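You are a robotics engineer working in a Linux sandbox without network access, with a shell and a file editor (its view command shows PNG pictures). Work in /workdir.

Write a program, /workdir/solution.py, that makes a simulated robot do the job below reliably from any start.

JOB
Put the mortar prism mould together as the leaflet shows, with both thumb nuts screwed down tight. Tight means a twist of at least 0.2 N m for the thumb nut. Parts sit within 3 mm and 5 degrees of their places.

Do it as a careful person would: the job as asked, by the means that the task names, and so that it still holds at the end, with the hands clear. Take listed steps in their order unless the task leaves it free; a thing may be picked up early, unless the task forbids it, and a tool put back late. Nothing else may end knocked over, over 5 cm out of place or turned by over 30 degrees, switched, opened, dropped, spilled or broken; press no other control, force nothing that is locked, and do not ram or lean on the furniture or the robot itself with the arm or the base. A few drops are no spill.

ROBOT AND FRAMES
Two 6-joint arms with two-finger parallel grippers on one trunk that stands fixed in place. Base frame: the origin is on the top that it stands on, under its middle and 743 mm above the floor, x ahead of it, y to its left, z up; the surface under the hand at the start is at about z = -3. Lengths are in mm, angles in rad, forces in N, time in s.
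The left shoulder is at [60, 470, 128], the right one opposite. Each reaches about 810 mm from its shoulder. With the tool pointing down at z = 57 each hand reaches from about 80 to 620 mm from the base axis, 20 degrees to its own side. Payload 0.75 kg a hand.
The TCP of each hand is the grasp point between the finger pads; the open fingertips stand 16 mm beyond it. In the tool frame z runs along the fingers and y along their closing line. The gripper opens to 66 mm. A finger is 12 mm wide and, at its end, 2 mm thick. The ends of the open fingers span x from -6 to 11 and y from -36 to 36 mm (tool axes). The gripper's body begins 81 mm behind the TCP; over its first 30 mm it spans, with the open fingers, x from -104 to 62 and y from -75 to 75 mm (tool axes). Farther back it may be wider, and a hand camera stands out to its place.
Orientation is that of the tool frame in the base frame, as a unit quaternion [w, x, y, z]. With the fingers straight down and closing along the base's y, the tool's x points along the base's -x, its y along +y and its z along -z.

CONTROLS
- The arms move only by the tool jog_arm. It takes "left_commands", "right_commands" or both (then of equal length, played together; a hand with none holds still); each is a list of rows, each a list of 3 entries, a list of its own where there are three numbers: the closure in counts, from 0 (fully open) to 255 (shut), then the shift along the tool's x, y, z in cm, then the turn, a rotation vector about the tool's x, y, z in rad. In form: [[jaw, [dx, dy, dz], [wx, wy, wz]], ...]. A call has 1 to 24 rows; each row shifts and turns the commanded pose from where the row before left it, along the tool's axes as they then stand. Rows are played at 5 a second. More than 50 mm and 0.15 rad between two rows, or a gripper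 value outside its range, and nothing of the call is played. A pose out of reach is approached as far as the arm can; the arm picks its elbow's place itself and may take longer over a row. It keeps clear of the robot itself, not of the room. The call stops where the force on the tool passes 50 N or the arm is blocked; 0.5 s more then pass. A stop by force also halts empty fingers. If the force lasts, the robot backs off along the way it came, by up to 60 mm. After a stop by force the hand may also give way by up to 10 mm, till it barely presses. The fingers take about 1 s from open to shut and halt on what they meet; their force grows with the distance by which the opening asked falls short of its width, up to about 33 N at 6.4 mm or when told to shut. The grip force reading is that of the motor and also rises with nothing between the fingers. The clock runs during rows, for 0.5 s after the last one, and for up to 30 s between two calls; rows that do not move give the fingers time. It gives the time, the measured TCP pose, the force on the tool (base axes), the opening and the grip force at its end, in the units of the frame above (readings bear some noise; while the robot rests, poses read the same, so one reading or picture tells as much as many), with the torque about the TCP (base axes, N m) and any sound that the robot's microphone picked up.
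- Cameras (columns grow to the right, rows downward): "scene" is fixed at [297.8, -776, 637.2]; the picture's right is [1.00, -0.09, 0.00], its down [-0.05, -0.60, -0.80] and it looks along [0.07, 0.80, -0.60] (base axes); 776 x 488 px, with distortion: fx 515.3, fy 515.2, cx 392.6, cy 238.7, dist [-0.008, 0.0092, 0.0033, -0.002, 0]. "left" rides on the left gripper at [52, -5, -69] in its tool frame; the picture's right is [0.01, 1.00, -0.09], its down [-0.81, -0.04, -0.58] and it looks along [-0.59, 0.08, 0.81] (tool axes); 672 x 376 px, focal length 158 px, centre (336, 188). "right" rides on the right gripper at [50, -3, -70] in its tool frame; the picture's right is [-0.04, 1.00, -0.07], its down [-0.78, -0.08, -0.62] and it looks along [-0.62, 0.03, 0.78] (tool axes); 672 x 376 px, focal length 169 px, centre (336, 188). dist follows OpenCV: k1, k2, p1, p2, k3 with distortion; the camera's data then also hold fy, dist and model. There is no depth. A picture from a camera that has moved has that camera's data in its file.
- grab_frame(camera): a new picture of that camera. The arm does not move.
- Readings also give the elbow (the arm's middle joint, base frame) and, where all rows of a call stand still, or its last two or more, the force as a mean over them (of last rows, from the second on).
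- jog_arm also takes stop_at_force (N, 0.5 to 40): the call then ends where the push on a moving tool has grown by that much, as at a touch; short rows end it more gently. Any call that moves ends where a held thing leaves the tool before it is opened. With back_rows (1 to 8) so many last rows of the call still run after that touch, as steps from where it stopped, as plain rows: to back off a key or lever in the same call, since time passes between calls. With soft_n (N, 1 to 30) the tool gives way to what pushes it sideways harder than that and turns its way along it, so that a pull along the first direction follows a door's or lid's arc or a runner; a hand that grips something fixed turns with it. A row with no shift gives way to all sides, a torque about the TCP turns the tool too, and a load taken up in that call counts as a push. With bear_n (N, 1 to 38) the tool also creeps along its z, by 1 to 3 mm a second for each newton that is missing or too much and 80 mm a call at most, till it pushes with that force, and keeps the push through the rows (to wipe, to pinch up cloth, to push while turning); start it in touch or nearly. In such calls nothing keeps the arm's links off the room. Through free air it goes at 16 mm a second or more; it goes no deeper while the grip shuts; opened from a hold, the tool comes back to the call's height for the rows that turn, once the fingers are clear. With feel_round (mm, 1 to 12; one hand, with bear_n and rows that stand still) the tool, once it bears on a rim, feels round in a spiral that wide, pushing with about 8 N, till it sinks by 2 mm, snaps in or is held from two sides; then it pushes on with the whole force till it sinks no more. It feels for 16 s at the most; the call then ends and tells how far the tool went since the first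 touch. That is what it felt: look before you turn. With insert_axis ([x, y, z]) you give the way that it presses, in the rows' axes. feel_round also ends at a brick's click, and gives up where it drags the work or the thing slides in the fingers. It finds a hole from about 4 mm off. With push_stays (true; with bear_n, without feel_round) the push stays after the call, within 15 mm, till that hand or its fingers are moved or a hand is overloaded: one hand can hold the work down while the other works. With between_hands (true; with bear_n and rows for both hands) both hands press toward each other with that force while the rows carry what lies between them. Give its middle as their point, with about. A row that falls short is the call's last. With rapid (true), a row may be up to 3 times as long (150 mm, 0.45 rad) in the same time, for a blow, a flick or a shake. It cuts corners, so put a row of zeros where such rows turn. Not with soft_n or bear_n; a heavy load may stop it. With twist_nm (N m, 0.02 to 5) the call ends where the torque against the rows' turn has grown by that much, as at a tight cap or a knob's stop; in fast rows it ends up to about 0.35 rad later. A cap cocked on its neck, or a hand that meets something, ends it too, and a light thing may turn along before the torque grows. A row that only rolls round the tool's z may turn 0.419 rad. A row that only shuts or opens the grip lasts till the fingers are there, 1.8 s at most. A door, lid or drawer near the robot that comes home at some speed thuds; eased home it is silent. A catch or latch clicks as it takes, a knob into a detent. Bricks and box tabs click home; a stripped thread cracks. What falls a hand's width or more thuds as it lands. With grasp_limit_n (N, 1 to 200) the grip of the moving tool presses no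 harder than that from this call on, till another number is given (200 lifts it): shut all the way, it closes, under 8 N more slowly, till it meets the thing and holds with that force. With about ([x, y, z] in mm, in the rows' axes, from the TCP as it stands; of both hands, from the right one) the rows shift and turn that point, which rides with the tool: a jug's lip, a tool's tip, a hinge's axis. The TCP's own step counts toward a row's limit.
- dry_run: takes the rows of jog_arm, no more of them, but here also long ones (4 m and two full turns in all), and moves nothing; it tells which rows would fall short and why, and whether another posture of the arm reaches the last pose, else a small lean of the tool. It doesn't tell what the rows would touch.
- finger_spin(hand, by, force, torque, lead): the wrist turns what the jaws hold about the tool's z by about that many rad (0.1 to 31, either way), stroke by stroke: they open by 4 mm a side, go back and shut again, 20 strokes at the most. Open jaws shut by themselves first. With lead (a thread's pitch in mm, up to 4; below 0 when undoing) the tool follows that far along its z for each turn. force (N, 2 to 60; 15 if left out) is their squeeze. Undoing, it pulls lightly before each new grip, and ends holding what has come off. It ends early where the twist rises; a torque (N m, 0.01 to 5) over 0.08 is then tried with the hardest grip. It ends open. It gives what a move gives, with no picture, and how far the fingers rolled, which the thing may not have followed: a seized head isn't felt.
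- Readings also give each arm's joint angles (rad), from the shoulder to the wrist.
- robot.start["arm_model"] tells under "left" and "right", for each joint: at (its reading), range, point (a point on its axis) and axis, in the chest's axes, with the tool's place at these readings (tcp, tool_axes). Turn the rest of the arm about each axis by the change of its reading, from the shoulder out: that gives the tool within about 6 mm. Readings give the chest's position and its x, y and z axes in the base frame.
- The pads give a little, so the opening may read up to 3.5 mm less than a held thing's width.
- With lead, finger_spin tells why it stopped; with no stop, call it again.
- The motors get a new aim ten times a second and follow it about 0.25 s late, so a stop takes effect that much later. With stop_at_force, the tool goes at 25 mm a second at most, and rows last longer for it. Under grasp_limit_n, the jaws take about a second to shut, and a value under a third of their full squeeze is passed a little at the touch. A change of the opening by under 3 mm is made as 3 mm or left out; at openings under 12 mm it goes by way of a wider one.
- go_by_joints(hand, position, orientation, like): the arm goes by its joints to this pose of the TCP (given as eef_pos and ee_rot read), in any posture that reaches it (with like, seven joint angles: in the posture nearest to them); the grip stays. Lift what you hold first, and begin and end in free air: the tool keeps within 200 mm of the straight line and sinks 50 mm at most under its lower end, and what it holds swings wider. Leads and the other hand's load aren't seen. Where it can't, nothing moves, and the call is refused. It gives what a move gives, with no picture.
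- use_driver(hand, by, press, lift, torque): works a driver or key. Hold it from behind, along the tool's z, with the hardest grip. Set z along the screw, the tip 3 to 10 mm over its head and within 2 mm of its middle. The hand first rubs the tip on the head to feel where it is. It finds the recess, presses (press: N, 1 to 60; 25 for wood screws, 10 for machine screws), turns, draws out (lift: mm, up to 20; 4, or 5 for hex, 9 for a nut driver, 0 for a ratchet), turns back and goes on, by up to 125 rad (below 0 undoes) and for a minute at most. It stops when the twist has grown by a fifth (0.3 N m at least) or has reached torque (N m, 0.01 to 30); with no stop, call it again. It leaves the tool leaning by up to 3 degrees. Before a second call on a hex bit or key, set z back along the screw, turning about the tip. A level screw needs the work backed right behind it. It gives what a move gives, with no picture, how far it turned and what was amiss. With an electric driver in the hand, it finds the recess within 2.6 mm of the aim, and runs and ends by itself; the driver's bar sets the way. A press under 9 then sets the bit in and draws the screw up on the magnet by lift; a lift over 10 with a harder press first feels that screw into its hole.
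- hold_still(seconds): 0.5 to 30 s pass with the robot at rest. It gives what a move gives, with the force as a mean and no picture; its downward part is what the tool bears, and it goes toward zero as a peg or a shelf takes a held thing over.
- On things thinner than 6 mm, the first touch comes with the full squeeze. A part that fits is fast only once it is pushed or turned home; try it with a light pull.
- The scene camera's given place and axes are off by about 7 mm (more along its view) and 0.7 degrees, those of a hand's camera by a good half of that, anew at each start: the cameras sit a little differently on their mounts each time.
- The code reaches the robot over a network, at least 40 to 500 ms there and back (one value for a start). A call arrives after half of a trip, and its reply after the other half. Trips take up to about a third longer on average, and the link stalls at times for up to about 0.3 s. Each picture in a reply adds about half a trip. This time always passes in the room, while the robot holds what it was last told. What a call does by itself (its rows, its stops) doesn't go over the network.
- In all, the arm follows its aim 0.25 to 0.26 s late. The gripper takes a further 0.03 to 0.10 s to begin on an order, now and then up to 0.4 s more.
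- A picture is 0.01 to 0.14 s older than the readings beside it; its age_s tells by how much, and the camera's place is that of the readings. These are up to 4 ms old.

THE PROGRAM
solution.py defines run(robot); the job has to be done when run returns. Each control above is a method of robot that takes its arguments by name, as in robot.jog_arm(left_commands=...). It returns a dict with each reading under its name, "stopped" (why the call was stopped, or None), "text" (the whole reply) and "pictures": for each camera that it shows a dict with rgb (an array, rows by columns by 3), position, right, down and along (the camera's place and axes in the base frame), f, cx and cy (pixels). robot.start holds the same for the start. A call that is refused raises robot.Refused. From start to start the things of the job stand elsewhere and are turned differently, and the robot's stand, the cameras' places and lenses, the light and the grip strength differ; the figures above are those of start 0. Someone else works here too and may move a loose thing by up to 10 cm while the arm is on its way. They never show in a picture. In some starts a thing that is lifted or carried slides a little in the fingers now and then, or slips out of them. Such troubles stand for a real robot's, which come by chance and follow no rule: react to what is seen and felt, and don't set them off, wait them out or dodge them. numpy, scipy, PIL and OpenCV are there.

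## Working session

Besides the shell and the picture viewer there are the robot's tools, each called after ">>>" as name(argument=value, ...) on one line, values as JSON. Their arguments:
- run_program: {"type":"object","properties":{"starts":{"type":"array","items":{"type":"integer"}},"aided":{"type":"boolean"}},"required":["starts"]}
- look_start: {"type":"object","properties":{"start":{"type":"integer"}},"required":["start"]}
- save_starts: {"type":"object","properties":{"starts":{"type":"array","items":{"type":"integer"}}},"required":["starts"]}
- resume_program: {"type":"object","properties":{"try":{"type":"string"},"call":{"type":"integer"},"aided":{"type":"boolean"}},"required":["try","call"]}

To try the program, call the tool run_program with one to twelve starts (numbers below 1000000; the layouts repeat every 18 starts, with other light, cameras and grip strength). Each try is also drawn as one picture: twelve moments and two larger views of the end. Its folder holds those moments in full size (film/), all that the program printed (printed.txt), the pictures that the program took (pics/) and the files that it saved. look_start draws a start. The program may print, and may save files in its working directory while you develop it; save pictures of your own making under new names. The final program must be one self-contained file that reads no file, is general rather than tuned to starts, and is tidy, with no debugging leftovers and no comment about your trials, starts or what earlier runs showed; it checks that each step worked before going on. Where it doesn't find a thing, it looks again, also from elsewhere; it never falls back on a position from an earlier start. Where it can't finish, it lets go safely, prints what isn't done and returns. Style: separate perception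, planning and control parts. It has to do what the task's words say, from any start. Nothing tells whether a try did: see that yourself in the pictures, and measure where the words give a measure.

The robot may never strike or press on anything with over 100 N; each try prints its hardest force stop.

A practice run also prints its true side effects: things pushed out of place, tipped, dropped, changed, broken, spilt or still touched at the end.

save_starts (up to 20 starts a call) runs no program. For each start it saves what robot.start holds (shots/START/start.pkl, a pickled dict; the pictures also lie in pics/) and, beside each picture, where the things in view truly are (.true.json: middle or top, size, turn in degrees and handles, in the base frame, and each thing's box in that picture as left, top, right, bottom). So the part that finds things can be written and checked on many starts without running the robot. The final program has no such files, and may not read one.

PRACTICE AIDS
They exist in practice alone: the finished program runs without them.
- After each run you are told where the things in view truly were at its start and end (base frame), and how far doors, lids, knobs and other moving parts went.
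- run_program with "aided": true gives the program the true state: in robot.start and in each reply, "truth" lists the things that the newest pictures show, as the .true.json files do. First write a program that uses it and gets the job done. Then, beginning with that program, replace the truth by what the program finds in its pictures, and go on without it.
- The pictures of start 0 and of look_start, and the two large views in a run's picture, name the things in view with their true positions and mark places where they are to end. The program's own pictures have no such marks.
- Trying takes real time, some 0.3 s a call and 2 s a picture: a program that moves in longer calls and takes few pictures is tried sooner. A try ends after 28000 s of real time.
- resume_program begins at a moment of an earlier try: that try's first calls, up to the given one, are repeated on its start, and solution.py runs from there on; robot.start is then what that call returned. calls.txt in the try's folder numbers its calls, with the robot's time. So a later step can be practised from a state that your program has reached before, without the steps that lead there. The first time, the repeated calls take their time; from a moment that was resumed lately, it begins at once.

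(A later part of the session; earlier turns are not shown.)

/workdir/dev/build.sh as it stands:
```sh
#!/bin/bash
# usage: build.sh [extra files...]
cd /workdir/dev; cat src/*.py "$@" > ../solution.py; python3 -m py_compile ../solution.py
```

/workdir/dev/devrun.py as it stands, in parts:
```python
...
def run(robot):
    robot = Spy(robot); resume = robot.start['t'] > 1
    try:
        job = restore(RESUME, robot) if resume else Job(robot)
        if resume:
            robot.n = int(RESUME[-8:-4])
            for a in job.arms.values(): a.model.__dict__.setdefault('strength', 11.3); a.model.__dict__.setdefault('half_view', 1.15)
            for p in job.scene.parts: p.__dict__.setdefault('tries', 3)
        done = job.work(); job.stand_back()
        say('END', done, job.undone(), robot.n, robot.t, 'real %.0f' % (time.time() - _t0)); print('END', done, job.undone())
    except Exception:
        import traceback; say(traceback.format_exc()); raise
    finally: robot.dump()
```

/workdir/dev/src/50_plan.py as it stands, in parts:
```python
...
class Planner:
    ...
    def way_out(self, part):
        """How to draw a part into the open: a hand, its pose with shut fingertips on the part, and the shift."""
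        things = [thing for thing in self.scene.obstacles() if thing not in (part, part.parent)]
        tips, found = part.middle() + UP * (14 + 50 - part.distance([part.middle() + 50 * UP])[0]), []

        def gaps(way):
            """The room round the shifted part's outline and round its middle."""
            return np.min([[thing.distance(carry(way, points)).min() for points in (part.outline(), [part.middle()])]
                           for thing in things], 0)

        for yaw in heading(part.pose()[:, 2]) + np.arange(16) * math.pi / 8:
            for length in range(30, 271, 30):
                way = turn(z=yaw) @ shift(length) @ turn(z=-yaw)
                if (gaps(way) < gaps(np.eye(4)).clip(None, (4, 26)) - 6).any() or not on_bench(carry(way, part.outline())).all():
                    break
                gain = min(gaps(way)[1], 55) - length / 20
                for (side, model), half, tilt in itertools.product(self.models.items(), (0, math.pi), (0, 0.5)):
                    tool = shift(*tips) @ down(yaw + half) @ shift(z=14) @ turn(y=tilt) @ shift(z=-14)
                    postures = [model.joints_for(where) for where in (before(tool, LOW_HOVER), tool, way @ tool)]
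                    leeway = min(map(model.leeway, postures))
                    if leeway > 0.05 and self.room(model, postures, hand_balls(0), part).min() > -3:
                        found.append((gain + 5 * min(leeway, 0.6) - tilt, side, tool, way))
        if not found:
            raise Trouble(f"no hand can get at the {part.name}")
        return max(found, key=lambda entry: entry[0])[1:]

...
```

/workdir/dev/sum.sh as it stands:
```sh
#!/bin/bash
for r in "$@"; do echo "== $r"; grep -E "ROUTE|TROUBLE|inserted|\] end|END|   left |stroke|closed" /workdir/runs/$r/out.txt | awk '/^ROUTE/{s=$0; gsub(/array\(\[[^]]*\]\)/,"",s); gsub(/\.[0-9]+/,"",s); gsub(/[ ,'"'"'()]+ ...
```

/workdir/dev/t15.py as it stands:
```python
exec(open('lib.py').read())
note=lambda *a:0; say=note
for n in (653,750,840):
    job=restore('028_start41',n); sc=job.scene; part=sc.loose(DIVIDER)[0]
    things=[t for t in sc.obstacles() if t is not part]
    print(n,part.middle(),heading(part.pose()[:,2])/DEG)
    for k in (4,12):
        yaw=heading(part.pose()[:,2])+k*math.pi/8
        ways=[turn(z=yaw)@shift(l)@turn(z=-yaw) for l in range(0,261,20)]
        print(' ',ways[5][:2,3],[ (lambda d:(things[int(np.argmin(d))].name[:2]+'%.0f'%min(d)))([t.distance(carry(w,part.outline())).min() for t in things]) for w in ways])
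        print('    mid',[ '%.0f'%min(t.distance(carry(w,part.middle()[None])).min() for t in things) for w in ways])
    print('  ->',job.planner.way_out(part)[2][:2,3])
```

```bash
cd /workdir/dev; sed -i 's/clip(None, (4, 26)) - 6/clip(None, (4, 22)) - 6/' src/50_plan.py; python3 t15.py | grep -e '->'; sed -i "s#RESUME = '[^']*'#RESUME = '/workdir/runs/027_start33/job_0090.pkl'#; s/setdefault('tries', 3)/setdefault('tries', 0)/" devrun.py; ./build.sh devhooks.py devrun.py; cat src/20_model.py
```

```text
  -> [239.89  -7.35]
  -> [269.9   -7.23]
  -> [239.81  -9.59]
class Unknown:
    """Numbers that are fitted to the pictures, with what is expected of them beforehand."""

    def __init__(self, spread, expected=0.0):
        self.spread = np.array(spread, float, ndmin=1)
        self.expected = np.zeros(len(self.spread)) + expected
        self.value = self.expected.copy()


def pose_spread(across, height, tilt, yaw):
    return np.array([across, across, height, tilt, tilt, yaw])


MOVING_JOINTS = [0, 1, 3, 4, 5, 6]
PAD_MIDDLE = (3.0, 0.0, 10.0)


def joint_distance(start, end):
    """About how far the arm's parts go between two postures."""
    return norm((end - start) * (550, 450, 350, 250, 250, 290))


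class ArmModel:
    """One arm's kinematics, with the errors that lie between its readings and the truth.

    The joints are waist, shoulder, elbow, forearm roll, wrist pitch and wrist roll. Both arms
    count them the same way round, from the arm stretched straight up.
    """

    def __init__(self, start, side):
        data = start["arm_model"][side]
        points = np.array(data["point"]) + start["chest position"]
        self.side = side
        self.shoulder, elbow, wrist = points[[1, 3, 5]]
        tool = pose(Rotation.from_matrix(np.transpose(data["tool_axes"])).as_matrix(), start[side + "_eef_pos"])
        self.lengths = (norm(elbow - self.shoulder), norm(wrist - elbow), norm(tool[:3, 3] - wrist))
        mirror = np.sign(data["axis"][0][2])
        ahead, _, above = carry(turn(z=-mirror * data["at"][0]), elbow - self.shoulder)
        self.signs = np.array([mirror, 1, 1, mirror, 1, mirror])
        self.zero = (math.atan2(ahead, above) - data["at"][1]) * np.array([0, 1, -1, 0, 0, 0])
        self.limits = np.take(data["range"], MOVING_JOINTS, 0) + self.zero[:, None]
        self.given_mount = inverse(tool) @ camera_pose(start["pictures"][side])
        self.half_view = start["pictures"][side]["cy"] / start["pictures"][side]["f"]
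        self.mount_error = Unknown([4, 4, 9, 0.4 * DEG, 0.4 * DEG, 0.4 * DEG])
        self.joint_error = Unknown(np.array([1.0, 0.8, 0.8, 3, 2, 3]) * DEG)
        self.sag = Unknown([0.003, 0.003, 0.003])
        self.stand_error = Unknown([1.5, 1.5, 1.5, 0.2 * DEG, 0.2 * DEG, 0.01 * DEG])
        self.strength = 11.3
        self.drift = None
        self.forget_drift()

    def forget_drift(self, share=1.0):
        """The drift is the error left at one place and load; it is fitted anew at each."""
        self.drift = Unknown(share * pose_spread(1.2, 1.5, 0.35 * DEG, 0.35 * DEG))

    def unknowns(self):
        return [self.mount_error, self.joint_error, self.sag, self.stand_error]

    def mount(self):
        return self.given_mount @ twist(self.mount_error.value)

    def chain(self, joints):
        """The tool's pose as the robot reckons it, and each joint's axis and place."""
        rotation, place, axes, places = np.eye(3), self.shoulder, [], []
        upper, fore, hand = self.lengths
        for angle, axis, length in zip(joints, (2, 1, 1, 2, 1, 2), (0, upper, fore, 0, hand, 0)):
            cos, sin = math.cos(angle), math.sin(angle)
            axes.append(rotation[:, axis])
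            places.append(place)
            rotation = rotation @ (((cos, -sin, 0), (sin, cos, 0), (0, 0, 1)) if axis == 2
                                   else ((cos, 0, sin), (0, 1, 0), (-sin, 0, cos)))
            place = place + length * rotation[:, 2]
        return pose(rotation, place), np.array(axes), np.array(places)

    def reckoned(self, joints):
        return self.chain(joints)[0]

    def jacobian(self, joints, point):
        _, axes, places = self.chain(joints)
        return np.vstack([np.cross(axes, point - places).T, axes.T])

    def solve(self, tool):
        """The joints for a reckoned pose; beyond reach, those of the stretched arm."""
        upper, fore, hand = self.lengths
        x, y, z = tool[:3, 3] - hand * tool[:3, 2] - self.shoulder
        elbow = math.acos(max(-1, min(1, (x * x + y * y + z * z - upper ** 2 - fore ** 2) / (2 * upper * fore))))
        shoulder = math.atan2(math.hypot(x, y), z) - math.atan2(fore * math.sin(elbow), upper + fore * math.cos(elbow))
        waist = math.atan2(y, x)
        rest = (turn(z=waist) @ turn(y=shoulder + elbow)).T @ tool
        return np.array([waist, shoulder, elbow, math.atan2(rest[1, 2], rest[0, 2]),
                         math.atan2(math.hypot(rest[0, 2], rest[1, 2]), rest[2, 2]),
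                         math.atan2(rest[2, 1], -rest[2, 0])])

    def read(self, reading):
        """The joints in a reply: the encoders' coarse steps, refined by the tool's position."""
        joints = np.take(reading[self.side + "_joint angles"], MOVING_JOINTS) * self.signs + self.zero
        place = self.reckoned(joints)[:3, 3]
        effect = self.jacobian(joints, place)[:3]
        miss = reading[self.side + "_eef_pos"] - place
        return joints + effect.T @ np.linalg.solve(effect @ effect.T + 120 ** 2 * np.eye(3), miss)

    def bend(self, joints):
        """How far the true joints lie from their readings."""
        _, axes, places = self.chain(joints)
        levers = np.cross(places[5] - places[[1, 2, 4]], -UP) / self.lengths[0]
        bend = self.joint_error.value.copy()
        bend[[1, 2, 4]] += self.sag.value * (levers * axes[[1, 2, 4]]).sum(1)
        return bend

    def tool(self, joints, drift=None):
        """Where the tool truly is at these readings."""
        return (twist(self.stand_error.value) @ self.reckoned(joints + self.bend(joints))
                @ twist((drift or self.drift).value))

    def joints_for(self, tool):
        """The readings at which the tool truly has this pose."""
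        true = self.solve(inverse(twist(self.stand_error.value)) @ tool @ inverse(twist(self.drift.value)))
        return true - self.bend(true - self.joint_error.value)

    def burden(self, joints, weight):
        """About how far the shoulder's load is over what it lifts with ease, in N m."""
        tool, _, places = self.chain(joints)
        radii = (np.array([places[2], places[4], tool[:3, 3]]) - self.shoulder) @ turn(z=joints[0])[:3, 0] / 1000
        return radii @ (8.1, 8.6, 2.9 + weight) - self.strength

    def leeway(self, joints):
        """How far a posture is from the joints' stops, a stretched elbow and a straight wrist."""
        return min((joints - self.limits[:, 0]).min(), (self.limits[:, 1] - joints).min(),
                   joints[2] - 0.25, joints[4] - 0.3)


class Part:
    """A thing of the kit. Its pose counts from its parent: the bench, the base, or a hand that holds it."""

    def __init__(self, name, scale, parent, local, spread, shape=None):
        self.name, self.scale, self.shape = name, scale, shape or SHAPES[name]
        self.parent = self.pivot = self.anchor = self.error = None
        self.seat = None                     # which seat of the mould it has, if any
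        self.tight = False                   # of a nut
        self.tries = 0                       # to pick it up where it lies
        self.place(parent, local, spread)

    def place(self, parent, local, spread):
        """The spread counts along the parent's axes, and about the part's middle or the pads that hold it."""
        self.parent, self.error = parent, Unknown(spread)
        if self.name == DIVIDER and not self.held:
            self.shape = (SHAPES if local[2, 2] > 0.9 else FALLEN_SHAPES)[DIVIDER]
        self.pivot = shift(*(PAD_MIDDLE if self.held else carry(local, self.size * self.shape.middle)))
        self.anchor = inverse(self.pivot) @ local

    @property
    def size(self):
        return self.scale.value[0]

    @property
    def weight(self):
        return WEIGHT[self.name] * self.size ** 3

    @property
    def fitted(self):
        return self.seat is not None

    @property
    def held(self):
        return isinstance(self.parent, ArmModel)

    def local(self):
        return self.pivot @ twist(self.error.value) @ self.anchor

    def pose(self):
        """In the base frame, or in the tool frame while it is held."""
        return self.local() if self.held else self.parent.pose() @ self.local()

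    def matrix(self):
        """Like pose, for points of the unscaled shape."""
        return self.pose() * (self.size, self.size, self.size, 1)

    def middle(self):
        return carry(self.matrix(), self.shape.middle)

    def outline(self):
        return carry(self.matrix(), self.shape.samples[::3, :3])

    def distance(self, points):
        return self.size * self.shape.distance(carry(inverse(self.matrix()), points))

    def unknowns(self):
        return [self.error, self.scale] + ([] if self.held else self.parent.unknowns())


class Bench:
    def __init__(self):
        self.height = Unknown(6.0, -3.0)

    def pose(self):
        return shift(z=self.height.value[0])

    def unknowns(self):
        return [self.height]


# A place for a part: its pose on the parent, and the height over it from which something guides it.
Place = namedtuple("Place", "parent local entry")


def place_pose(place):
    return place.parent.pose() @ place.local


def resting_place(part):
    return Place(part.parent, part.local(), 0)


def seats(base, name):
    """The places that the leaflet gives to the parts of this name."""
    if name == DIVIDER:
        return [Place(base, shift(y=y * base.size), WALL_HEIGHT * base.size) for y in GROOVES]
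    height = FOOT_TOP * (name == NUT)
    return [Place(base, turn(z=yaw) @ shift(STUD_X * base.size, 0, height * base.size), (STUD_TOP + 1.7 - height) * base.size)
            for yaw in (0, math.pi)]


def height_over(part, place):
    return part.middle()[2] - carry(place_pose(place), part.size * part.shape.middle)[2]


def is_in(part, seat):
    """Whether a part sits in a seat. A nut need only have the stud in its bore."""
    relative = inverse(place_pose(seat)) @ part.matrix()
    if part.name == NUT:
        return norm(relative[:2, 3]) < 3.5 and relative[2, 3] < 10 * part.size and lean(part.pose()) < 12 * DEG
    stray = part.size * part.shape.distance(carry(relative, part.shape.samples[:, :3]) / part.size).max()
    return stray < 4.5                       # what misses its pins or grooves is further off
```

>>> resume_program(try="027_start33", call=90, aided=true)

```text
start 33: the program ran to its end; ended at 1338 s after 991 calls; force stops 0; side effects: none; picture: runs/029_start33/film.png
truly, at the start (base frame, mm): mould base middle [194.0, -84.0, 12.0], turned 97.0 degrees; end plate middle [504.0, -34.0, 16.0], turned 39.0 degrees; end plate middle [210.0, -348.0, 16.0], turned -147.0 degrees; mould divider middle [278.0, 318.0, 24.0], turned 2.0 degrees; mould divider middle [287.0, 274.0, 24.0], turned 1.0 degrees; mould divider middle [288.0, 229.0, 24.0], turned 1.0 degrees; mould divider middle [289.0, 185.0, 24.0], turned 1.0 degrees; thumb nut middle [487.0, 282.0, 9.0], turned 41.0 degrees; thumb nut middle [289.0, 382.0, 9.0], turned 99.0 degrees; leaflet middle [674.0, -72.0, 123.0], turned -88.0 degrees
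truly, at the end (base frame, mm): mould base middle [194.0, -84.0, 12.0], turned 97.0 degrees; end plate middle [182.0, 15.0, 29.0], turned 98.0 degrees; end plate middle [207.0, -182.0, 29.0], turned -83.0 degrees; mould divider middle [266.0, -74.0, 29.0], turned 97.0 degrees; mould divider middle [218.0, -80.0, 29.0], turned 97.0 degrees; mould divider middle [171.0, -87.0, 29.0], turned 97.0 degrees; mould divider middle [122.0, -94.0, 29.0], turned 97.0 degrees; thumb nut middle [181.0, 23.0, 41.0], turned 148.0 degrees; thumb nut middle [208.0, -190.0, 41.0], turned 85.0 degrees
Trouble: the thumb nut isn't where it was.
Trouble: the divider doesn't go into its place.
END True []
```

```bash
cd /workdir/dev; ./sum.sh 029_start33; grep -n "closed" -A14 ../runs/029_start33/out.txt | head -24 | cut -c1-170
```

```text
== 029_start33

end plate 90 [497 -40 11] [ left 1 -40 ]: in2.4 L0.78
thumb nut 147 [488 284 6] [ left 45 left 0 ]: in5.1 L0.70
thumb nut 194 [127 95 16] [ left 0 ]: in7.3 S5.7/t0.1 L0.74
thumb nut 386 [288 382 7] [ left 60 right 0 ]: <TROUBLE 394 the thumb nut isn't where it was>
thumb nut 410 [362 433 3] [ left -60 right 0 ]: in-1.2 L0.63
thumb nut 457 [321 -65 16] [ right 0 ]: in7.6 S5.7/t0.5 L0.81
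divider 657 [278 318 22] [ left 0 30 ]: in-0.5 L0.87
divider 715 [290. 185 21] [ left 0 -10 ]: E2.5 NOT34.3 E2.5 NOT33.9 in0.1 L0.81
divider 815 [288 230 22] [ left 0 -10 ]: in0.2 L0.85
divider 870 [266 273 22] [ left 0 -10 ]: E4.5 NOT28.7 E5.25 NOT27.4 E5.5 NOT27.2 <TROUBLE 968 the divider doesn't go into its place> in-1.0 L0.75
divider 1010 [226 118 11] [ left 0 -20 ]: in-1.1 L0.84 <END True [] 1081 1338.2 real 1419>
14:   closed 10.4 10.5529420513856 [0.4 -0.4 1.3 | -0.47 0.27 -0.24]
15-       nudge [0.0 0.0 0.0 | 0.00 0.00 0.00] rise 5.0 stir 0.0 z 22.4 press 1.5 [0.6 0.4 0.9] [-4. -9.  5. -7. -7. -0.]
16-       nudge [0.0 0.0 0.0 | 0.00 0.00 0.00] rise 5.0 stir 0.0 z 22.4 press 0.8 [0.6 0.2 0.9] [ -2. -19.   6. -19. -11.   8.]
17-       nudge [0.0 0.0 0.0 | 0.00 0.00 0.00] rise 5.0 stir 0.0 z 22.4 press -1.4 [0.6 0.1 0.9] [ -2. -30.   7. -19.  -9.   9.]
18-       nudge [0.0 0.0 0.0 | 0.00 0.00 0.00] rise 5.0 stir 0.0 z 22.5 press -7.7 [0.  0.2 0. ] [ -2. -45.   6.  -3. -10.  -4.]
19-       nudge [1.0 -1.0 0.0 | 0.08 -0.28 0.06] rise 5.0 stir 0.0 z 23.0 press -12.3 [0.  0.1 0. ] [ -2. -55.  -1.   3. -16.  -7.]
20-       nudge [1.3 -0.5 0.0 | 0.34 -0.47 -0.09] rise 5.0 stir 0.0 z 29.9 press -12.7 [0.  0.6 0. ] [ -2. -56.  -8.  -6. -19.  -3.]
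21-       nudge [-0.5 -0.3 0.0 | 0.52 0.40 0.04] rise 5.0 stir 0.0 z 37.8 press -13.7 [0.  0.8 0.5] [ -2. -56. -11. -15. -18.   2.]
22-  [002] load 0.67 [-0.6 0.2 0.6 | -0.51 0.12 0.49] 10.4
23-SAVED 114 t=203 real 141
24-DELIVER end plate 114 [('left', (1, -40), array([181.,  21.,   6.]))]
25-       swung left [-1.58  0.73  1.15  0.72  1.42 -1.91] [190.4 -2.1 99.2 | -9.09 139.43 4.66]
26-       nudge [-5.2 -1.9 -0.0 | -1.64 0.24 -0.02] rise -14.0 stir 0.0 z 92.8 press -5.8 [0.8 0.2 0.5] [ -5. -34.   1.  -5.  -1.   1.]
27-       nudge [0.7 -0.2 -0.0 | -0.64 -0.21 0.13] rise -10.0 stir 0.0 z 88.5 press -3.2 [0.8 0.1 0.7] [ -5. -21.   5.   3.   0.  -1.]
28-       nudge [0.9 -2.2 -0.0 | -0.58 -0.22 -0.11] rise -7.2 stir 0.0 z 82.8 press -2.7 [0.8 0.1 0.9] [ -5. -10.  -2.   8.  -1.  -2.]
--
87:   closed 25.1 26.020953003416547 [-1.2 1.2 -0.3 | 0.61 0.82 -0.11]
88-       nudge [0.0 0.0 0.0 | 0.00 0.00 0.00] rise 5.0 stir 0.0 z 14.9 press -6.4 [0.  0.  0.1] [ -2. -16.   2.   2.   1.  -2.]
89-       nudge [-0.2 0.2 0.0 | 0.09 0.08 -0.07] rise 5.0 stir 0.0 z 17.3 press -9.9 [0.  0.1 0.6] [ -1. -27.   2.   0.  -1.   1.]
90-       nudge [-1.0 1.0 0.0 | 0.17 0.36 -0.13] rise 5.0 stir 0.0 z 24.6 press -11.5 [0.  0.6 0.8] [ -2. -27.   2.   1.  -0.   4.]
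91-  [010] load 0.68 [-0.1 0.0 -0.1 | 0.09 1.98 0.08] 25.1
92-SAVED 165 t=273 real 217
93-DELIVER thumb nut 165 [('left', 45, array([125.,  93.,  -8.])), ('left', 0, array([181.,  22.,  11.]))]
94-       swung left [-0.76  0.45  1.42  0.78  1.27 -1.76] [469.7 269.0 153.8 | -49.23 130.44 18.03]
```

```bash
cd /workdir/dev; cat src/00_head.py src/10_shapes.py
```

```text
"""Assemble the mortar prism mould: two end plates, two thumb nuts, four dividers.

The file has five parts: geometry and models, perception, planning, control, and the job.
Lengths are in mm and angles in rad; poses are 4 x 4 matrices in the robot's base frame.
"""
import contextlib
import itertools
import math
from collections import defaultdict, namedtuple
from functools import cached_property, partial

import cv2
import numpy as np
from scipy.spatial.transform import Rotation

DEG = math.pi / 180
UP = np.array([0.0, 0.0, 1.0])


class Trouble(Exception):
    """A step did not work as it should."""


# ======================================================================================
# Geometry and models
# ======================================================================================

def pose(rotation=np.eye(3), position=(0, 0, 0)):
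    matrix = np.eye(4)
    matrix[:3, :3] = rotation
    matrix[:3, 3] = position
    return matrix


def shift(x=0.0, y=0.0, z=0.0):
    return pose(position=(x, y, z))


def turn(x=0.0, y=0.0, z=0.0):
    """The pose of a rotation vector."""
    return pose(cv2.Rodrigues(np.array([x, y, z], float))[0])


def down(yaw=0.0):
    """A tool that points straight down."""
    return turn(z=yaw) @ turn(y=math.pi)


def twist(six):
    """The pose of a shift and a rotation vector."""
    return pose(cv2.Rodrigues(np.array(six[3:], float))[0], six[:3])


def inverse(matrix):
    return np.linalg.inv(matrix)


def carry(matrix, points):
    return np.asarray(points, float) @ matrix[:3, :3].T + matrix[:3, 3]


def rotation_vector(matrix):
    return Rotation.from_matrix(matrix[:3, :3]).as_rotvec()


def difference(goal, now):
    """Shift and rotation vector, in base axes, that lead from one pose to another."""
    return np.r_[goal[:3, 3] - now[:3, 3], rotation_vector(goal[:3, :3] @ now[:3, :3].T)]


def between(start, end, share):
    step = difference(end, start) * share
    return pose(turn(*step[3:])[:3, :3] @ start[:3, :3], start[:3, 3] + step[:3])


def along(start, end):
    """The frame at the start of a line, with x along it and z as upright as can be."""
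    x = unit(np.subtract(end, start))
    y = unit(np.cross(UP, x))
    return pose(np.column_stack([x, y, np.cross(x, y)]), start)


def norm(vector):
    return float(np.linalg.norm(vector))


def unit(vector):
    return np.asarray(vector, float) / max(norm(vector), 1e-9)


def heading(vector):
    return math.atan2(vector[1], vector[0])


def lean(matrix):
    """Angle between a pose's z axis and the vertical."""
    return math.acos(np.clip(matrix[2, 2], -1, 1))


class Shape:
    """A body made of boxes and upright cylinders, with sample points on its sharp edges."""

    def __init__(self, middle=(0, 0, 0), brass=False):
        self.middle = np.array(middle, float)
        self.brass = brass                   # known by its colour's outline, not by all its edges
        self.boxes = []                      # (low corner, high corner)
        self.cylinders = []                  # (x, y, radius, bottom, top)
        self.flanks = []                     # (radius, heights) on the outline of a round body
        self.ridges = []                     # (start, end) of the long edges by which it is found
        self.samples = np.zeros((0, 7))      # point, direction of the edge, trust

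    def line(self, start, end, count, trust=1.0):
        start, end = np.array(start, float), np.array(end, float)
        share = np.arange(1, count + 1)[:, None] / (count + 1)
        rest = np.tile(np.r_[unit(end - start), trust], (count, 1))
        self.samples = np.vstack([self.samples, np.c_[start + share * (end - start), rest]])

    def rectangle(self, x, y, z, counts, trust=1.0):
        for side in (-1, 1):
            self.line((-x, side * y, z), (x, side * y, z), counts[0], trust)
            self.line((side * x, -y, z), (side * x, y, z), counts[1], trust)

    def circle(self, x, y, z, radius, count, trust=1.0):
        angle = (np.arange(count) + 0.5) * 2 * math.pi / count
        cos, sin, one = np.cos(angle), np.sin(angle), np.ones(count)
        ring = np.c_[x + radius * cos, y + radius * sin, z * one, -sin, cos, 0 * one, trust * one]
        self.samples = np.vstack([self.samples, ring])

    def edges(self, eye):
        """The edge samples, with those of the outline that round bodies show to this eye."""
        rows = [self.samples]
        for radius, heights in self.flanks:
            spread = math.acos(min(1.0, radius / max(norm(eye[:2]), 1e-6)))
            for angle in (heading(eye) - spread, heading(eye) + spread):
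                x, y = radius * math.cos(angle), radius * math.sin(angle)
                rows.append([(x, y, z, 0, 0, 1, 1) for z in heights])
        return np.vstack(rows)

    @cached_property
    def skin(self):
        """Some points on the main faces, each with the face's normal."""
        rows = []
        for (low, high), normal in itertools.product(self.boxes[:2], np.vstack([np.eye(3), -np.eye(3)])):
            middle, half = np.add(low, high) / 2, np.subtract(high, low) / 2
            shares = [[n] if n else [0] if h < 8 else [-0.75, 0.75] if h < 40 else [-0.9, -0.3, 0.3, 0.9]
                      for n, h in zip(normal, half)]
            rows += [np.r_[middle + half * share, normal] for share in itertools.product(*shares)]
        for (x, y, radius, bottom, top), (u, v) in itertools.product(self.cylinders, ((1, 0), (0, 1), (-1, 0), (0, -1))):
            rows.append((x + radius * u, y + radius * v, (bottom + top) / 2, u, v, 0))
        return np.array(rows)

    def hides(self, points, eye, margin):
        """Which points the body, grown by the margin, hides from the eye."""
        ray = eye - points
        ray[np.abs(ray) < 1e-9] = 1e-9
        hidden = np.zeros(len(points), bool)
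        for low, high in self.boxes:
            a, b = (np.subtract(low, margin) - points) / ray, (np.add(high, margin) - points) / ray
            hidden |= np.minimum(a, b).max(1).clip(0) < np.maximum(a, b).min(1).clip(None, 1)
        for x, y, radius, bottom, top in self.cylinders:
            offset = points[:, :2] - (x, y)
            square = (ray[:, :2] ** 2).sum(1)
            middle = -(offset * ray[:, :2]).sum(1) / square
            half = np.sqrt((middle ** 2 - ((offset ** 2).sum(1) - (radius + margin) ** 2) / square).clip(0))
            a, b = (bottom - margin - points[:, 2]) / ray[:, 2], (top + margin - points[:, 2]) / ray[:, 2]
            hidden |= (np.maximum(middle - half, np.minimum(a, b)).clip(0)
                       < np.minimum(middle + half, np.maximum(a, b)).clip(None, 1))
        return hidden

    def distance(self, points):
        """Distance of each point from the body, below zero inside it."""
        excesses = [np.maximum(low - points, points - high) for low, high in self.boxes]
        for x, y, radius, bottom, top in self.cylinders:
            excesses.append(np.c_[np.hypot(points[:, 0] - x, points[:, 1] - y) - radius,
                                  np.maximum(bottom - points[:, 2], points[:, 2] - top)])
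        return np.min([np.linalg.norm(e.clip(0), axis=1) + e.max(1).clip(None, 0) for e in excesses], 0)


# The kit's proportions, for walls 40 high. Its true scale is measured.
WALL_HEIGHT = 40.0
BASE_X, BASE_Y, BASE_THICKNESS = 140.0, 95.0, 14.0
STUD_X, STUD_TOP, PIN_Y = 111.9, 18.3, 24.1
WALL_INNER, GROOVE_FLOOR, WALL_OUTER, WALL_Y = -31.05, -27.65, -20.1, 86.0
FOOT_END, FOOT_Y, FOOT_TOP = 13.8, 33.0, 5.0
GROOVES = (-75.3, -25.1, 25.1, 75.3)
DIVIDER_X, DIVIDER_Y, CHAMFER, RACK_TOP = 82.5, 4.35, 0.5, 9.0
NUT_TOP, HEAD_BOTTOM, FLANGE_TOP = 51.5, 37.5, 4.0
HEAD_RADIUS, SHAFT_RADIUS, FLANGE_RADIUS = 13.5, 6.9, 10.2
LEAFLET_X, LEAFLET_LENGTH, LEAFLET_SLOPE = 210.0, 322.0, 53.5 * DEG


def base_shape():
    """Origin: the middle of the top face; x runs from stud to stud."""
    shape = Shape()
    shape.boxes.append(((-BASE_X, -BASE_Y, -BASE_THICKNESS), (BASE_X, BASE_Y, 0)))
    shape.ridges = [((-BASE_X, BASE_Y, 0), (BASE_X, BASE_Y, 0)), ((BASE_X, -BASE_Y, 0), (BASE_X, BASE_Y, 0))]
    shape.rectangle(BASE_X, BASE_Y, 0, (60, 40))
    shape.rectangle(BASE_X, BASE_Y, -BASE_THICKNESS, (30, 20), 0.1)
    for x in (-STUD_X, STUD_X):
        shape.cylinders.append((x, 0, 3, 0, STUD_TOP))
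        shape.circle(x, 0, STUD_TOP, 3, 12)
        for y in (-PIN_Y, PIN_Y):
            shape.circle(x, y, 8, 1.5, 6)
    return shape


def plate_shape():
    """Origin: the lower end of the stud hole; x points from the wall to the foot."""
    shape = Shape((WALL_OUTER, 0, WALL_HEIGHT / 2))
    shape.boxes += [((GROOVE_FLOOR, -WALL_Y, 0), (WALL_OUTER, WALL_Y, WALL_HEIGHT)),
                    ((GROOVE_FLOOR, -FOOT_Y, 0), (FOOT_END, FOOT_Y, FOOT_TOP))]
    shape.ridges = [((x, -WALL_Y, z), (x, WALL_Y, z)) for x in (WALL_OUTER, WALL_INNER) for z in (WALL_HEIGHT, 0)]
    marks = [-WALL_Y] + [y + side * 6.7 for y in GROOVES for side in (-1, 1)] + [WALL_Y]
    for start, end in zip(marks[::2], marks[1::2]):
        shape.boxes.append(((WALL_INNER, start, 0), (WALL_OUTER, end, WALL_HEIGHT)))
        shape.line((WALL_INNER, start, WALL_HEIGHT), (WALL_INNER, end, WALL_HEIGHT), int(end - start) // 3)
        shape.line((WALL_INNER, start, 0), (WALL_INNER, end, 0), int(end - start) // 8, 0.1)
    for y in GROOVES:
        shape.line((GROOVE_FLOOR, y - 6.7, WALL_HEIGHT), (GROOVE_FLOOR, y + 6.7, WALL_HEIGHT), 3)
        for side in (-1, 1):
            shape.line((WALL_INNER, y + side * 6.7, WALL_HEIGHT), (GROOVE_FLOOR, y + side * 6.7, WALL_HEIGHT), 2)
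            shape.line((WALL_INNER, y + side * 5.4, 0), (WALL_INNER, y + side * 5.4, 35), 4, 0.5)
    for side in (-1, 1):
        shape.line((WALL_INNER, side * WALL_Y, WALL_HEIGHT), (WALL_OUTER, side * WALL_Y, WALL_HEIGHT), 4)
        for x in (WALL_INNER, WALL_OUTER):
            shape.line((x, side * WALL_Y, 0), (x, side * WALL_Y, WALL_HEIGHT), 6, 0.5)
        shape.line((WALL_OUTER, side * FOOT_Y, 0), (WALL_OUTER, side * WALL_Y, 0), 6, 0.1)
        shape.line((WALL_OUTER, side * FOOT_Y, FOOT_TOP), (FOOT_END, side * FOOT_Y, FOOT_TOP), 10)
        shape.circle(0, side * PIN_Y, FOOT_TOP, 3.4, 12)
    shape.circle(0, 0, FOOT_TOP, 4.5, 14)
    shape.line((WALL_OUTER, -WALL_Y, WALL_HEIGHT), (WALL_OUTER, WALL_Y, WALL_HEIGHT), 44)
    shape.line((WALL_OUTER, -FOOT_Y, FOOT_TOP), (WALL_OUTER, FOOT_Y, FOOT_TOP), 10, 0.5)
    shape.line((FOOT_END, -FOOT_Y, FOOT_TOP), (FOOT_END, FOOT_Y, FOOT_TOP), 18)
    return shape


def divider_shape(standing=True):
    """Origin: the middle of the lower edge, which shows badly while it stands; x runs along it."""
    shape = Shape((0, 0, WALL_HEIGHT / 2))
    shape.boxes.append(((-DIVIDER_X, -DIVIDER_Y, 0), (DIVIDER_X, DIVIDER_Y, WALL_HEIGHT)))
    shape.ridges = [((-DIVIDER_X, DIVIDER_Y, WALL_HEIGHT), (DIVIDER_X, DIVIDER_Y, WALL_HEIGHT))]
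    shape.rectangle(DIVIDER_X, DIVIDER_Y, WALL_HEIGHT, (40, 7))
    shape.rectangle(DIVIDER_X, DIVIDER_Y, 0, *((10, 2), 0.1) if standing else ((40, 7), 1))
    for x, y in itertools.product((-DIVIDER_X, DIVIDER_X), (-DIVIDER_Y, DIVIDER_Y)):
        shape.line((x, y, 0), (x, y, WALL_HEIGHT), *(8, 0.5) if standing else (14, 1))
    return shape


def nut_shape():
    """Origin: the mouth of the bore; z points to the knurled head."""
    shape = Shape((0, 0, NUT_TOP / 2), brass=True)
    for radius, bottom, top, count in ((FLANGE_RADIUS, 0, FLANGE_TOP, 2),
                                       (SHAFT_RADIUS, FLANGE_TOP, HEAD_BOTTOM, 14),
                                       (HEAD_RADIUS, HEAD_BOTTOM, NUT_TOP, 6)):
        shape.cylinders.append((0, 0, radius, bottom, top))
        shape.flanks.append((radius, np.linspace(bottom, top, count + 2)[1:-1]))
        if radius > SHAFT_RADIUS:
            shape.circle(0, 0, bottom, radius, int(2.4 * radius))
            shape.circle(0, 0, top, radius, int(2.4 * radius))
    return shape


def leaflet_shape():
    """Origin: the middle of the lower edge; y runs up the sheet. The box includes its stand."""
    shape = Shape((0, LEAFLET_LENGTH / 2, 0))
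    shape.boxes.append(((-LEAFLET_X, 0, -150), (LEAFLET_X, LEAFLET_LENGTH, 0)))
    shape.ridges = [((-LEAFLET_X, 0, 0), (LEAFLET_X, 0, 0))]
    shape.rectangle(LEAFLET_X, LEAFLET_LENGTH / 2, 0, (50, 40))
    shape.samples[:, :3] += shape.middle
    return shape


def block_shape(low, high):
    shape = Shape(np.add(low, high) / 2)
    shape.boxes.append((low, high))
    return shape


def post_shape(radius, height):
    shape = Shape((0, 0, height / 2))
    shape.cylinders.append((0, 0, radius, 0, height))
    return shape


def finger_corners(opening, side):
    """A finger's outline as its camera sees it: knee, tip (three corners) and heel, in the tool frame."""
    corners = np.array([(19.67, 23.34, -35), (9.7, 1.67, 14.5), (9.7, 0, 14.5), (0.1, -0.1, 14.25), (-24.06, 6.63, -52)])
    return (corners + (0, opening / 2, 0)) * (1, side, 1)


def fingers_shape(opening):
    shape = Shape()
    for side in (-1, 1):
        knee, outer, front, back, heel = finger_corners(opening, side)
        shape.line(knee, outer, 25)
        shape.line(front, back, 6)
        shape.line(back, heel, 25)
    return shape


# A finger from its tip up: z, its back and front, its thickness. Balls (x, y, z, radius) round rail, camera and housing.
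FINGER = ((14, -3, 10, 2), (7, -5, 11, 5), (0, -6, 13, 8), (-10, -9, 15, 12), (-22, -13, 17, 18), (-35, -18, 20, 23),
          (-50, -24, 32, 23), (-65, -26, 45, 23))
HOUSING = (*((x, y, -96, 24) for x in (-12, 18) for y in range(-60, 61, 24)), (56, -12, -77, 22), (56, 12, -77, 22),
           (-90, 0, -108, 28), (-82, 0, -135, 38), (-50, 0, -125, 34), (0, 0, -135, 45), (0, 0, -170, 45))


def hand_balls(opening):
    """Balls (x, y, z, radius) in the tool frame that cover a hand."""
    fingers = [(x, side * (opening / 2 + y), z, 1.5 - z / 15) for z, back, front, thick in FINGER
               for x in np.linspace(back, front, 2 + (front - back) // 15) for side in (-1, 1) for y in (0, thick)]
    return np.vstack([fingers, HOUSING])


def hand_shape(opening):
    """A hand, with some room to spare before and behind its fingers."""
    shape = Shape()
    for (end, *_), (z, back, front, thick) in zip(FINGER, FINGER[1:]):
        shape.boxes.append(((back - 8, -opening / 2 - thick, z), (front + 8, opening / 2 + thick, end)))
    shape.cylinders = [(x, y, radius, z - 0.7 * radius, z + 0.7 * radius) for x, y, z, radius in HOUSING]
    return shape


BASE, PLATE, DIVIDER, NUT, LEAFLET, RACK = "base", "end plate", "divider", "thumb nut", "leaflet", "rack"
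SHAPES = {BASE: base_shape(), PLATE: plate_shape(), DIVIDER: divider_shape(), NUT: nut_shape(),
          LEAFLET: leaflet_shape(), RACK: block_shape((-80, -92, 0), (180, 92, RACK_TOP - 1))}
FALLEN_SHAPES = {**SHAPES, DIVIDER: divider_shape(False)}
KIT = {PLATE: 2, NUT: 2, DIVIDER: 4}     # in the leaflet's order
GRIP_WIDTH = {PLATE: WALL_OUTER - WALL_INNER, DIVIDER: 2 * (DIVIDER_Y + CHAMFER), NUT: 2 * HEAD_RADIUS}
EDGE_WIDTH = {PLATE: FOOT_TOP, DIVIDER: WALL_HEIGHT}
# A part on its side: the height of its middle, its lean and its turn about its own axis in degrees.
LYING = {PLATE: (WALL_OUTER - WALL_INNER, 90, 180), DIVIDER: (DIVIDER_Y + 2 * CHAMFER, 90, 90), NUT: (12.3, 85.5, 0)}
# The mast between the arms with its foot, and the arms' feet.
ROBOT_BODIES = [(shift(0, 10), post_shape(58, 70)), (shift(45, 10) @ turn(y=-0.34), post_shape(30, 600)),
                *((shift(60, y), shape) for y in (-470, 470)
                  for shape in (block_shape((-200, -102, 0), (102, 102, 20)), post_shape(68, 110)))]
WEIGHT = {PLATE: 6.3, DIVIDER: 5.0, NUT: 1.0}
```

>>> run_program(starts=[100,101,102,103,104,105,106,107,108])

```text
start 100: the program ran to its end; ended at 1275 s after 892 calls; force stops 0; side effects: none; picture: runs/030_start100/film.png
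truly, at the start (base frame, mm): mould base middle [291.0, 0.0, 12.0], turned 178.0 degrees; end plate middle [400.0, -176.0, 16.0], turned 110.0 degrees; end plate middle [159.0, -232.0, 16.0], turned -166.0 degrees; mould divider middle [304.0, 351.0, 25.0], turned -3.0 degrees; mould divider middle [302.0, 304.0, 25.0], turned -3.0 degrees; mould divider middle [299.0, 258.0, 25.0], turned -3.0 degrees; mould divider middle [297.0, 211.0, 25.0], turned -3.0 degrees; thumb nut middle [227.0, 409.0, 9.0], turned 83.0 degrees; thumb nut middle [509.0, 249.0, 9.0], turned -2.0 degrees; leaflet middle [659.0, -59.0, 126.0], turned -99.0 degrees
truly, at the end (base frame, mm): mould base middle [291.0, 0.0, 12.0], turned 178.0 degrees; end plate middle [395.0, -3.0, 30.0], turned -2.0 degrees; end plate middle [188.0, 3.0, 30.0], turned 178.0 degrees; mould divider middle [292.0, 25.0, 30.0], turned 178.0 degrees; mould divider middle [291.0, -25.0, 30.0], turned 178.0 degrees; mould divider middle [289.0, -76.0, 30.0], turned 178.0 degrees; mould divider middle [294.0, 76.0, 30.0], turned 178.0 degrees; thumb nut middle [404.0, -3.0, 42.0], turned 85.0 degrees; thumb nut middle [179.0, 3.0, 42.0], turned 49.0 degrees
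END True []

start 101: the program ran to its end; ended at 1431 s after 903 calls; force stops 0; side effects: none; picture: runs/030_start101/film.png
truly, at the start (base frame, mm): mould base middle [163.0, -27.0, 9.0], turned -92.0 degrees; end plate middle [207.0, -253.0, 12.0], turned -113.0 degrees; end plate middle [362.0, -289.0, 12.0], turned -59.0 degrees; mould divider middle [190.0, 293.0, 21.0], turned 1.0 degrees; mould divider middle [191.0, 249.0, 21.0], turned 1.0 degrees; mould divider middle [192.0, 205.0, 21.0], turned 1.0 degrees; mould divider middle [193.0, 161.0, 21.0], turned 1.0 degrees; thumb nut middle [273.0, 356.0, 5.0], turned 61.0 degrees; thumb nut middle [366.0, 229.0, 10.0], turned 1.0 degrees; leaflet middle [573.0, -26.0, 124.0], turned -83.0 degrees
truly, at the end (base frame, mm): mould base middle [163.0, -27.0, 9.0], turned -92.0 degrees; end plate middle [167.0, 70.0, 26.0], turned 88.0 degrees; end plate middle [159.0, -125.0, 26.0], turned -92.0 degrees; mould divider middle [92.0, -24.0, 26.0], turned -92.0 degrees; mould divider middle [234.0, -30.0, 26.0], turned 88.0 degrees; mould divider middle [186.0, -28.0, 26.0], turned 88.0 degrees; mould divider middle [139.0, -26.0, 26.0], turned -92.0 degrees; thumb nut middle [167.0, 78.0, 37.0], turned 44.0 degrees; thumb nut middle [159.0, -133.0, 37.0], turned 51.0 degrees
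END True []

start 102: the program ran to its end; ended at 1640 s after 1274 calls; force stops 0; side effects: none; picture: runs/030_start102/film.png
truly, at the start (base frame, mm): mould base middle [408.0, -160.0, 16.0], turned -87.0 degrees; end plate middle [357.0, -385.0, 20.0], turned -83.0 degrees; end plate middle [264.0, -519.0, 20.0], turned -52.0 degrees; mould divider middle [302.0, 212.0, 29.0], turned 2.0 degrees; mould divider middle [304.0, 164.0, 29.0], turned 2.0 degrees; mould divider middle [306.0, 116.0, 29.0], turned 2.0 degrees; mould divider middle [308.0, 69.0, 29.0], turned 2.0 degrees; thumb nut middle [181.0, 329.0, 13.0], turned 35.0 degrees; thumb nut middle [575.0, 133.0, 13.0], turned 27.0 degrees; leaflet middle [668.0, -156.0, 143.0], turned -77.0 degrees
truly, at the end (base frame, mm): mould base middle [408.0, -160.0, 16.0], turned -87.0 degrees; end plate middle [413.0, -266.0, 35.0], turned -87.0 degrees; end plate middle [402.0, -54.0, 35.0], turned 93.0 degrees; mould divider middle [330.0, -165.0, 35.0], turned -87.0 degrees; mould divider middle [382.0, -162.0, 35.0], turned 93.0 degrees; mould divider middle [433.0, -159.0, 35.0], turned -87.0 degrees; mould divider middle [485.0, -156.0, 35.0], turned -87.0 degrees; thumb nut middle [401.0, -45.0, 47.0], turned 6.0 degrees
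Trouble: the right arm was stopped in row 1 (right hand): the held thing left the tool; the commanded pose is now the measured one.
Trouble: the right arm was stopped in row 10 (right hand): the arm was blocked (hand on something outside); the commanded pose is now the measured one.
Trouble: the right hand doesn't come up.
Trouble: the right hand doesn't come up.
Trouble: the right hand doesn't come up.
Trouble: the right hand doesn't come up.
END True []

start 103: the program ran to its end; ended at 1488 s after 1150 calls; force stops 0; side effects: none; picture: runs/030_start103/film.png
truly, at the start (base frame, mm): mould base middle [356.0, -118.0, 15.0], turned 90.0 degrees; end plate middle [246.0, -352.0, 19.0], turned -73.0 degrees; end plate middle [372.0, -435.0, 19.0], turned 105.0 degrees; mould divider middle [212.0, 229.0, 28.0], turned 3.0 degrees; mould divider middle [214.0, 181.0, 28.0], turned 3.0 degrees; mould divider middle [217.0, 134.0, 28.0], turned 3.0 degrees; mould divider middle [220.0, 86.0, 28.0], turned 3.0 degrees; thumb nut middle [371.0, 84.0, 21.0], turned 98.0 degrees; thumb nut middle [366.0, 176.0, 21.0], turned 125.0 degrees; leaflet middle [587.0, -106.0, 141.0], turned -87.0 degrees
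truly, at the end (base frame, mm): mould base middle [356.0, -118.0, 15.0], turned 90.0 degrees; end plate middle [357.0, -225.0, 34.0], turned -90.0 degrees; end plate middle [356.0, -12.0, 34.0], turned 90.0 degrees; mould divider middle [278.0, -119.0, 34.0], turned -90.0 degrees; mould divider middle [382.0, -119.0, 34.0], turned 90.0 degrees; mould divider middle [330.0, -119.0, 34.0], turned 90.0 degrees; mould divider middle [434.0, -118.0, 34.0], turned 90.0 degrees; thumb nut middle [356.0, -234.0, 46.0], turned 127.0 degrees; thumb nut middle [356.0, -3.0, 46.0], turned 17.0 degrees
Trouble: the right arm doesn't follow its aim.
END True []

start 104: the program ran to its end; ended at 1250 s after 1005 calls; force stops 0; side effects: none; picture: runs/030_start104/film.png
truly, at the start (base frame, mm): mould base middle [227.0, 18.0, 11.0], turned 77.0 degrees; end plate middle [479.0, -145.0, 15.0], turned -43.0 degrees; end plate middle [337.0, -269.0, 15.0], turned 133.0 degrees; mould divider middle [287.0, 361.0, 23.0], turned 6.0 degrees; mould divider middle [292.0, 318.0, 23.0], turned 6.0 degrees; mould divider middle [296.0, 276.0, 23.0], turned 6.0 degrees; mould divider middle [301.0, 233.0, 23.0], turned 6.0 degrees; thumb nut middle [475.0, 303.0, 8.0], turned -7.0 degrees; thumb nut middle [438.0, 208.0, 12.0], turned -78.0 degrees; leaflet middle [698.0, 80.0, 121.0], turned -85.0 degrees
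truly, at the end (base frame, mm): mould base middle [227.0, 18.0, 11.0], turned 77.0 degrees; end plate middle [248.0, 111.0, 28.0], turned 77.0 degrees; end plate middle [205.0, -75.0, 28.0], turned -103.0 degrees; mould divider middle [204.0, 24.0, 28.0], turned 77.0 degrees; mould divider middle [159.0, 34.0, 28.0], turned -103.0 degrees; mould divider middle [249.0, 14.0, 28.0], turned 77.0 degrees; mould divider middle [295.0, 3.0, 28.0], turned 77.0 degrees; thumb nut middle [204.0, -82.0, 39.0], turned -88.0 degrees; thumb nut middle [250.0, 119.0, 39.0], turned -86.0 degrees
Trouble: the divider doesn't go into its place.
END True []

start 105: the program ran to its end; ended at 1345 s after 895 calls; force stops 0; side effects: none; picture: runs/030_start105/film.png
truly, at the start (base frame, mm): mould base middle [194.0, -84.0, 12.0], turned 97.0 degrees; end plate middle [504.0, -34.0, 16.0], turned 39.0 degrees; end plate middle [210.0, -348.0, 16.0], turned -147.0 degrees; mould divider middle [278.0, 318.0, 24.0], turned 2.0 degrees; mould divider middle [287.0, 274.0, 24.0], turned 1.0 degrees; mould divider middle [288.0, 229.0, 24.0], turned 1.0 degrees; mould divider middle [289.0, 185.0, 24.0], turned 1.0 degrees; thumb nut middle [488.0, 283.0, 9.0], turned 41.0 degrees; thumb nut middle [289.0, 383.0, 9.0], turned 99.0 degrees; leaflet middle [674.0, -72.0, 123.0], turned -88.0 degrees
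truly, at the end (base frame, mm): mould base middle [194.0, -84.0, 12.0], turned 97.0 degrees; end plate middle [181.0, 14.0, 29.0], turned 98.0 degrees; end plate middle [206.0, -182.0, 29.0], turned -83.0 degrees; mould divider middle [266.0, -74.0, 29.0], turned 97.0 degrees; mould divider middle [218.0, -80.0, 29.0], turned 97.0 degrees; mould divider middle [170.0, -87.0, 29.0], turned 97.0 degrees; mould divider middle [122.0, -93.0, 29.0], turned 97.0 degrees; thumb nut middle [180.0, 23.0, 41.0], turned -61.0 degrees; thumb nut middle [208.0, -190.0, 41.0], turned -99.0 degrees
END True []

start 106: the program ran to its end; ended at 1782 s after 1128 calls; force stops 0; side effects: none; picture: runs/030_start106/film.png
truly, at the start (base frame, mm): mould base middle [225.0, 64.0, 14.0], turned -169.0 degrees; end plate middle [442.0, -191.0, 18.0], turned -56.0 degrees; end plate middle [268.0, -259.0, 18.0], turned -175.0 degrees; mould divider middle [301.0, 385.0, 27.0], turned 1.0 degrees; mould divider middle [301.0, 339.0, 27.0], turned 1.0 degrees; mould divider middle [302.0, 294.0, 27.0], turned 1.0 degrees; mould divider middle [314.0, 247.0, 27.0], turned 1.0 degrees; thumb nut middle [481.0, 430.0, 11.0], turned 144.0 degrees; thumb nut middle [453.0, -10.0, 11.0], turned 135.0 degrees; leaflet middle [607.0, 141.0, 124.0], turned -95.0 degrees
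truly, at the end (base frame, mm): mould base middle [225.0, 64.0, 14.0], turned -169.0 degrees; end plate middle [325.0, 84.0, 32.0], turned 11.0 degrees; end plate middle [125.0, 43.0, 32.0], turned -169.0 degrees; mould divider middle [229.0, 39.0, 32.0], turned -168.0 degrees; mould divider middle [219.0, 88.0, 32.0], turned 12.0 degrees; mould divider middle [239.0, -10.0, 32.0], turned -169.0 degrees; mould divider middle [209.0, 137.0, 32.0], turned 12.0 degrees; thumb nut middle [333.0, 86.0, 44.0], turned -42.0 degrees; thumb nut middle [116.0, 42.0, 44.0], turned -103.0 degrees
Trouble: the left arm was stopped in row 5 (left hand): the held thing left the tool; the commanded pose is now the measured one.
Trouble: the divider doesn't go into its place.
END True []

start 107: the program ran to its end; ended at 1350 s after 1019 calls; force stops 0; side effects: none; picture: runs/030_start107/film.png
truly, at the start (base frame, mm): mould base middle [348.0, 23.0, 8.0], turned -39.0 degrees; end plate middle [238.0, -155.0, 11.0], turned 107.0 degrees; end plate middle [208.0, -365.0, 11.0], turned 6.0 degrees; mould divider middle [319.0, 357.0, 20.0], turned -5.0 degrees; mould divider middle [311.0, 313.0, 20.0], turned -5.0 degrees; mould divider middle [307.0, 270.0, 20.0], turned -5.0 degrees; mould divider middle [303.0, 226.0, 20.0], turned -5.0 degrees; thumb nut middle [446.0, 411.0, 5.0], turned -123.0 degrees; thumb nut middle [499.0, 248.0, 5.0], turned -138.0 degrees; leaflet middle [657.0, -39.0, 126.0], turned -88.0 degrees
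truly, at the end (base frame, mm): mould base middle [349.0, 23.0, 8.0], turned -39.0 degrees; end plate middle [425.0, -38.0, 25.0], turned -39.0 degrees; end plate middle [273.0, 85.0, 25.0], turned 141.0 degrees; mould divider middle [333.0, 5.0, 25.0], turned 141.0 degrees; mould divider middle [304.0, -32.0, 25.0], turned 141.0 degrees; mould divider middle [363.0, 42.0, 25.0], turned 141.0 degrees; mould divider middle [393.0, 79.0, 25.0], turned -39.0 degrees; thumb nut middle [266.0, 90.0, 36.0], turned -67.0 degrees; thumb nut middle [431.0, -43.0, 36.0], turned -131.0 degrees
Trouble: the right arm was stopped in row 5 (right hand): the held thing left the tool; the commanded pose is now the measured one.
Trouble: the right arm was stopped in row 6 (right hand): the held thing left the tool; the commanded pose is now the measured one.
Trouble: the left arm was stopped in row 5 (left hand): the held thing left the tool; the commanded pose is now the measured one.
END True []

start 108: the program ran to its end; ended at 1119 s after 877 calls; force stops 0; side effects: none; picture: runs/030_start108/film.png
truly, at the start (base frame, mm): mould base middle [349.0, 54.0, 13.0], turned -178.0 degrees; end plate middle [373.0, -175.0, 16.0], turned -91.0 degrees; end plate middle [384.0, -351.0, 16.0], turned 61.0 degrees; mould divider middle [294.0, 315.0, 25.0], turned 5.0 degrees; mould divider middle [298.0, 271.0, 25.0], turned 5.0 degrees; mould divider middle [301.0, 228.0, 25.0], turned 5.0 degrees; mould divider middle [305.0, 184.0, 25.0], turned 5.0 degrees; thumb nut middle [250.0, 406.0, 10.0], turned 94.0 degrees; thumb nut middle [290.0, 361.0, 14.0], turned 90.0 degrees; leaflet middle [689.0, -99.0, 140.0], turned -84.0 degrees
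truly, at the end (base frame, mm): mould base middle [349.0, 54.0, 13.0], turned -178.0 degrees; end plate middle [251.0, 51.0, 30.0], turned -178.0 degrees; end plate middle [446.0, 58.0, 30.0], turned 2.0 degrees; mould divider middle [349.0, 31.0, 30.0], turned -178.0 degrees; mould divider middle [351.0, -17.0, 30.0], turned -178.0 degrees; mould divider middle [347.0, 78.0, 30.0], turned -178.0 degrees; mould divider middle [346.0, 126.0, 30.0], turned -178.0 degrees; thumb nut middle [454.0, 58.0, 41.0], turned 75.0 degrees; thumb nut middle [243.0, 51.0, 41.0], turned -47.0 degrees
END True []
```

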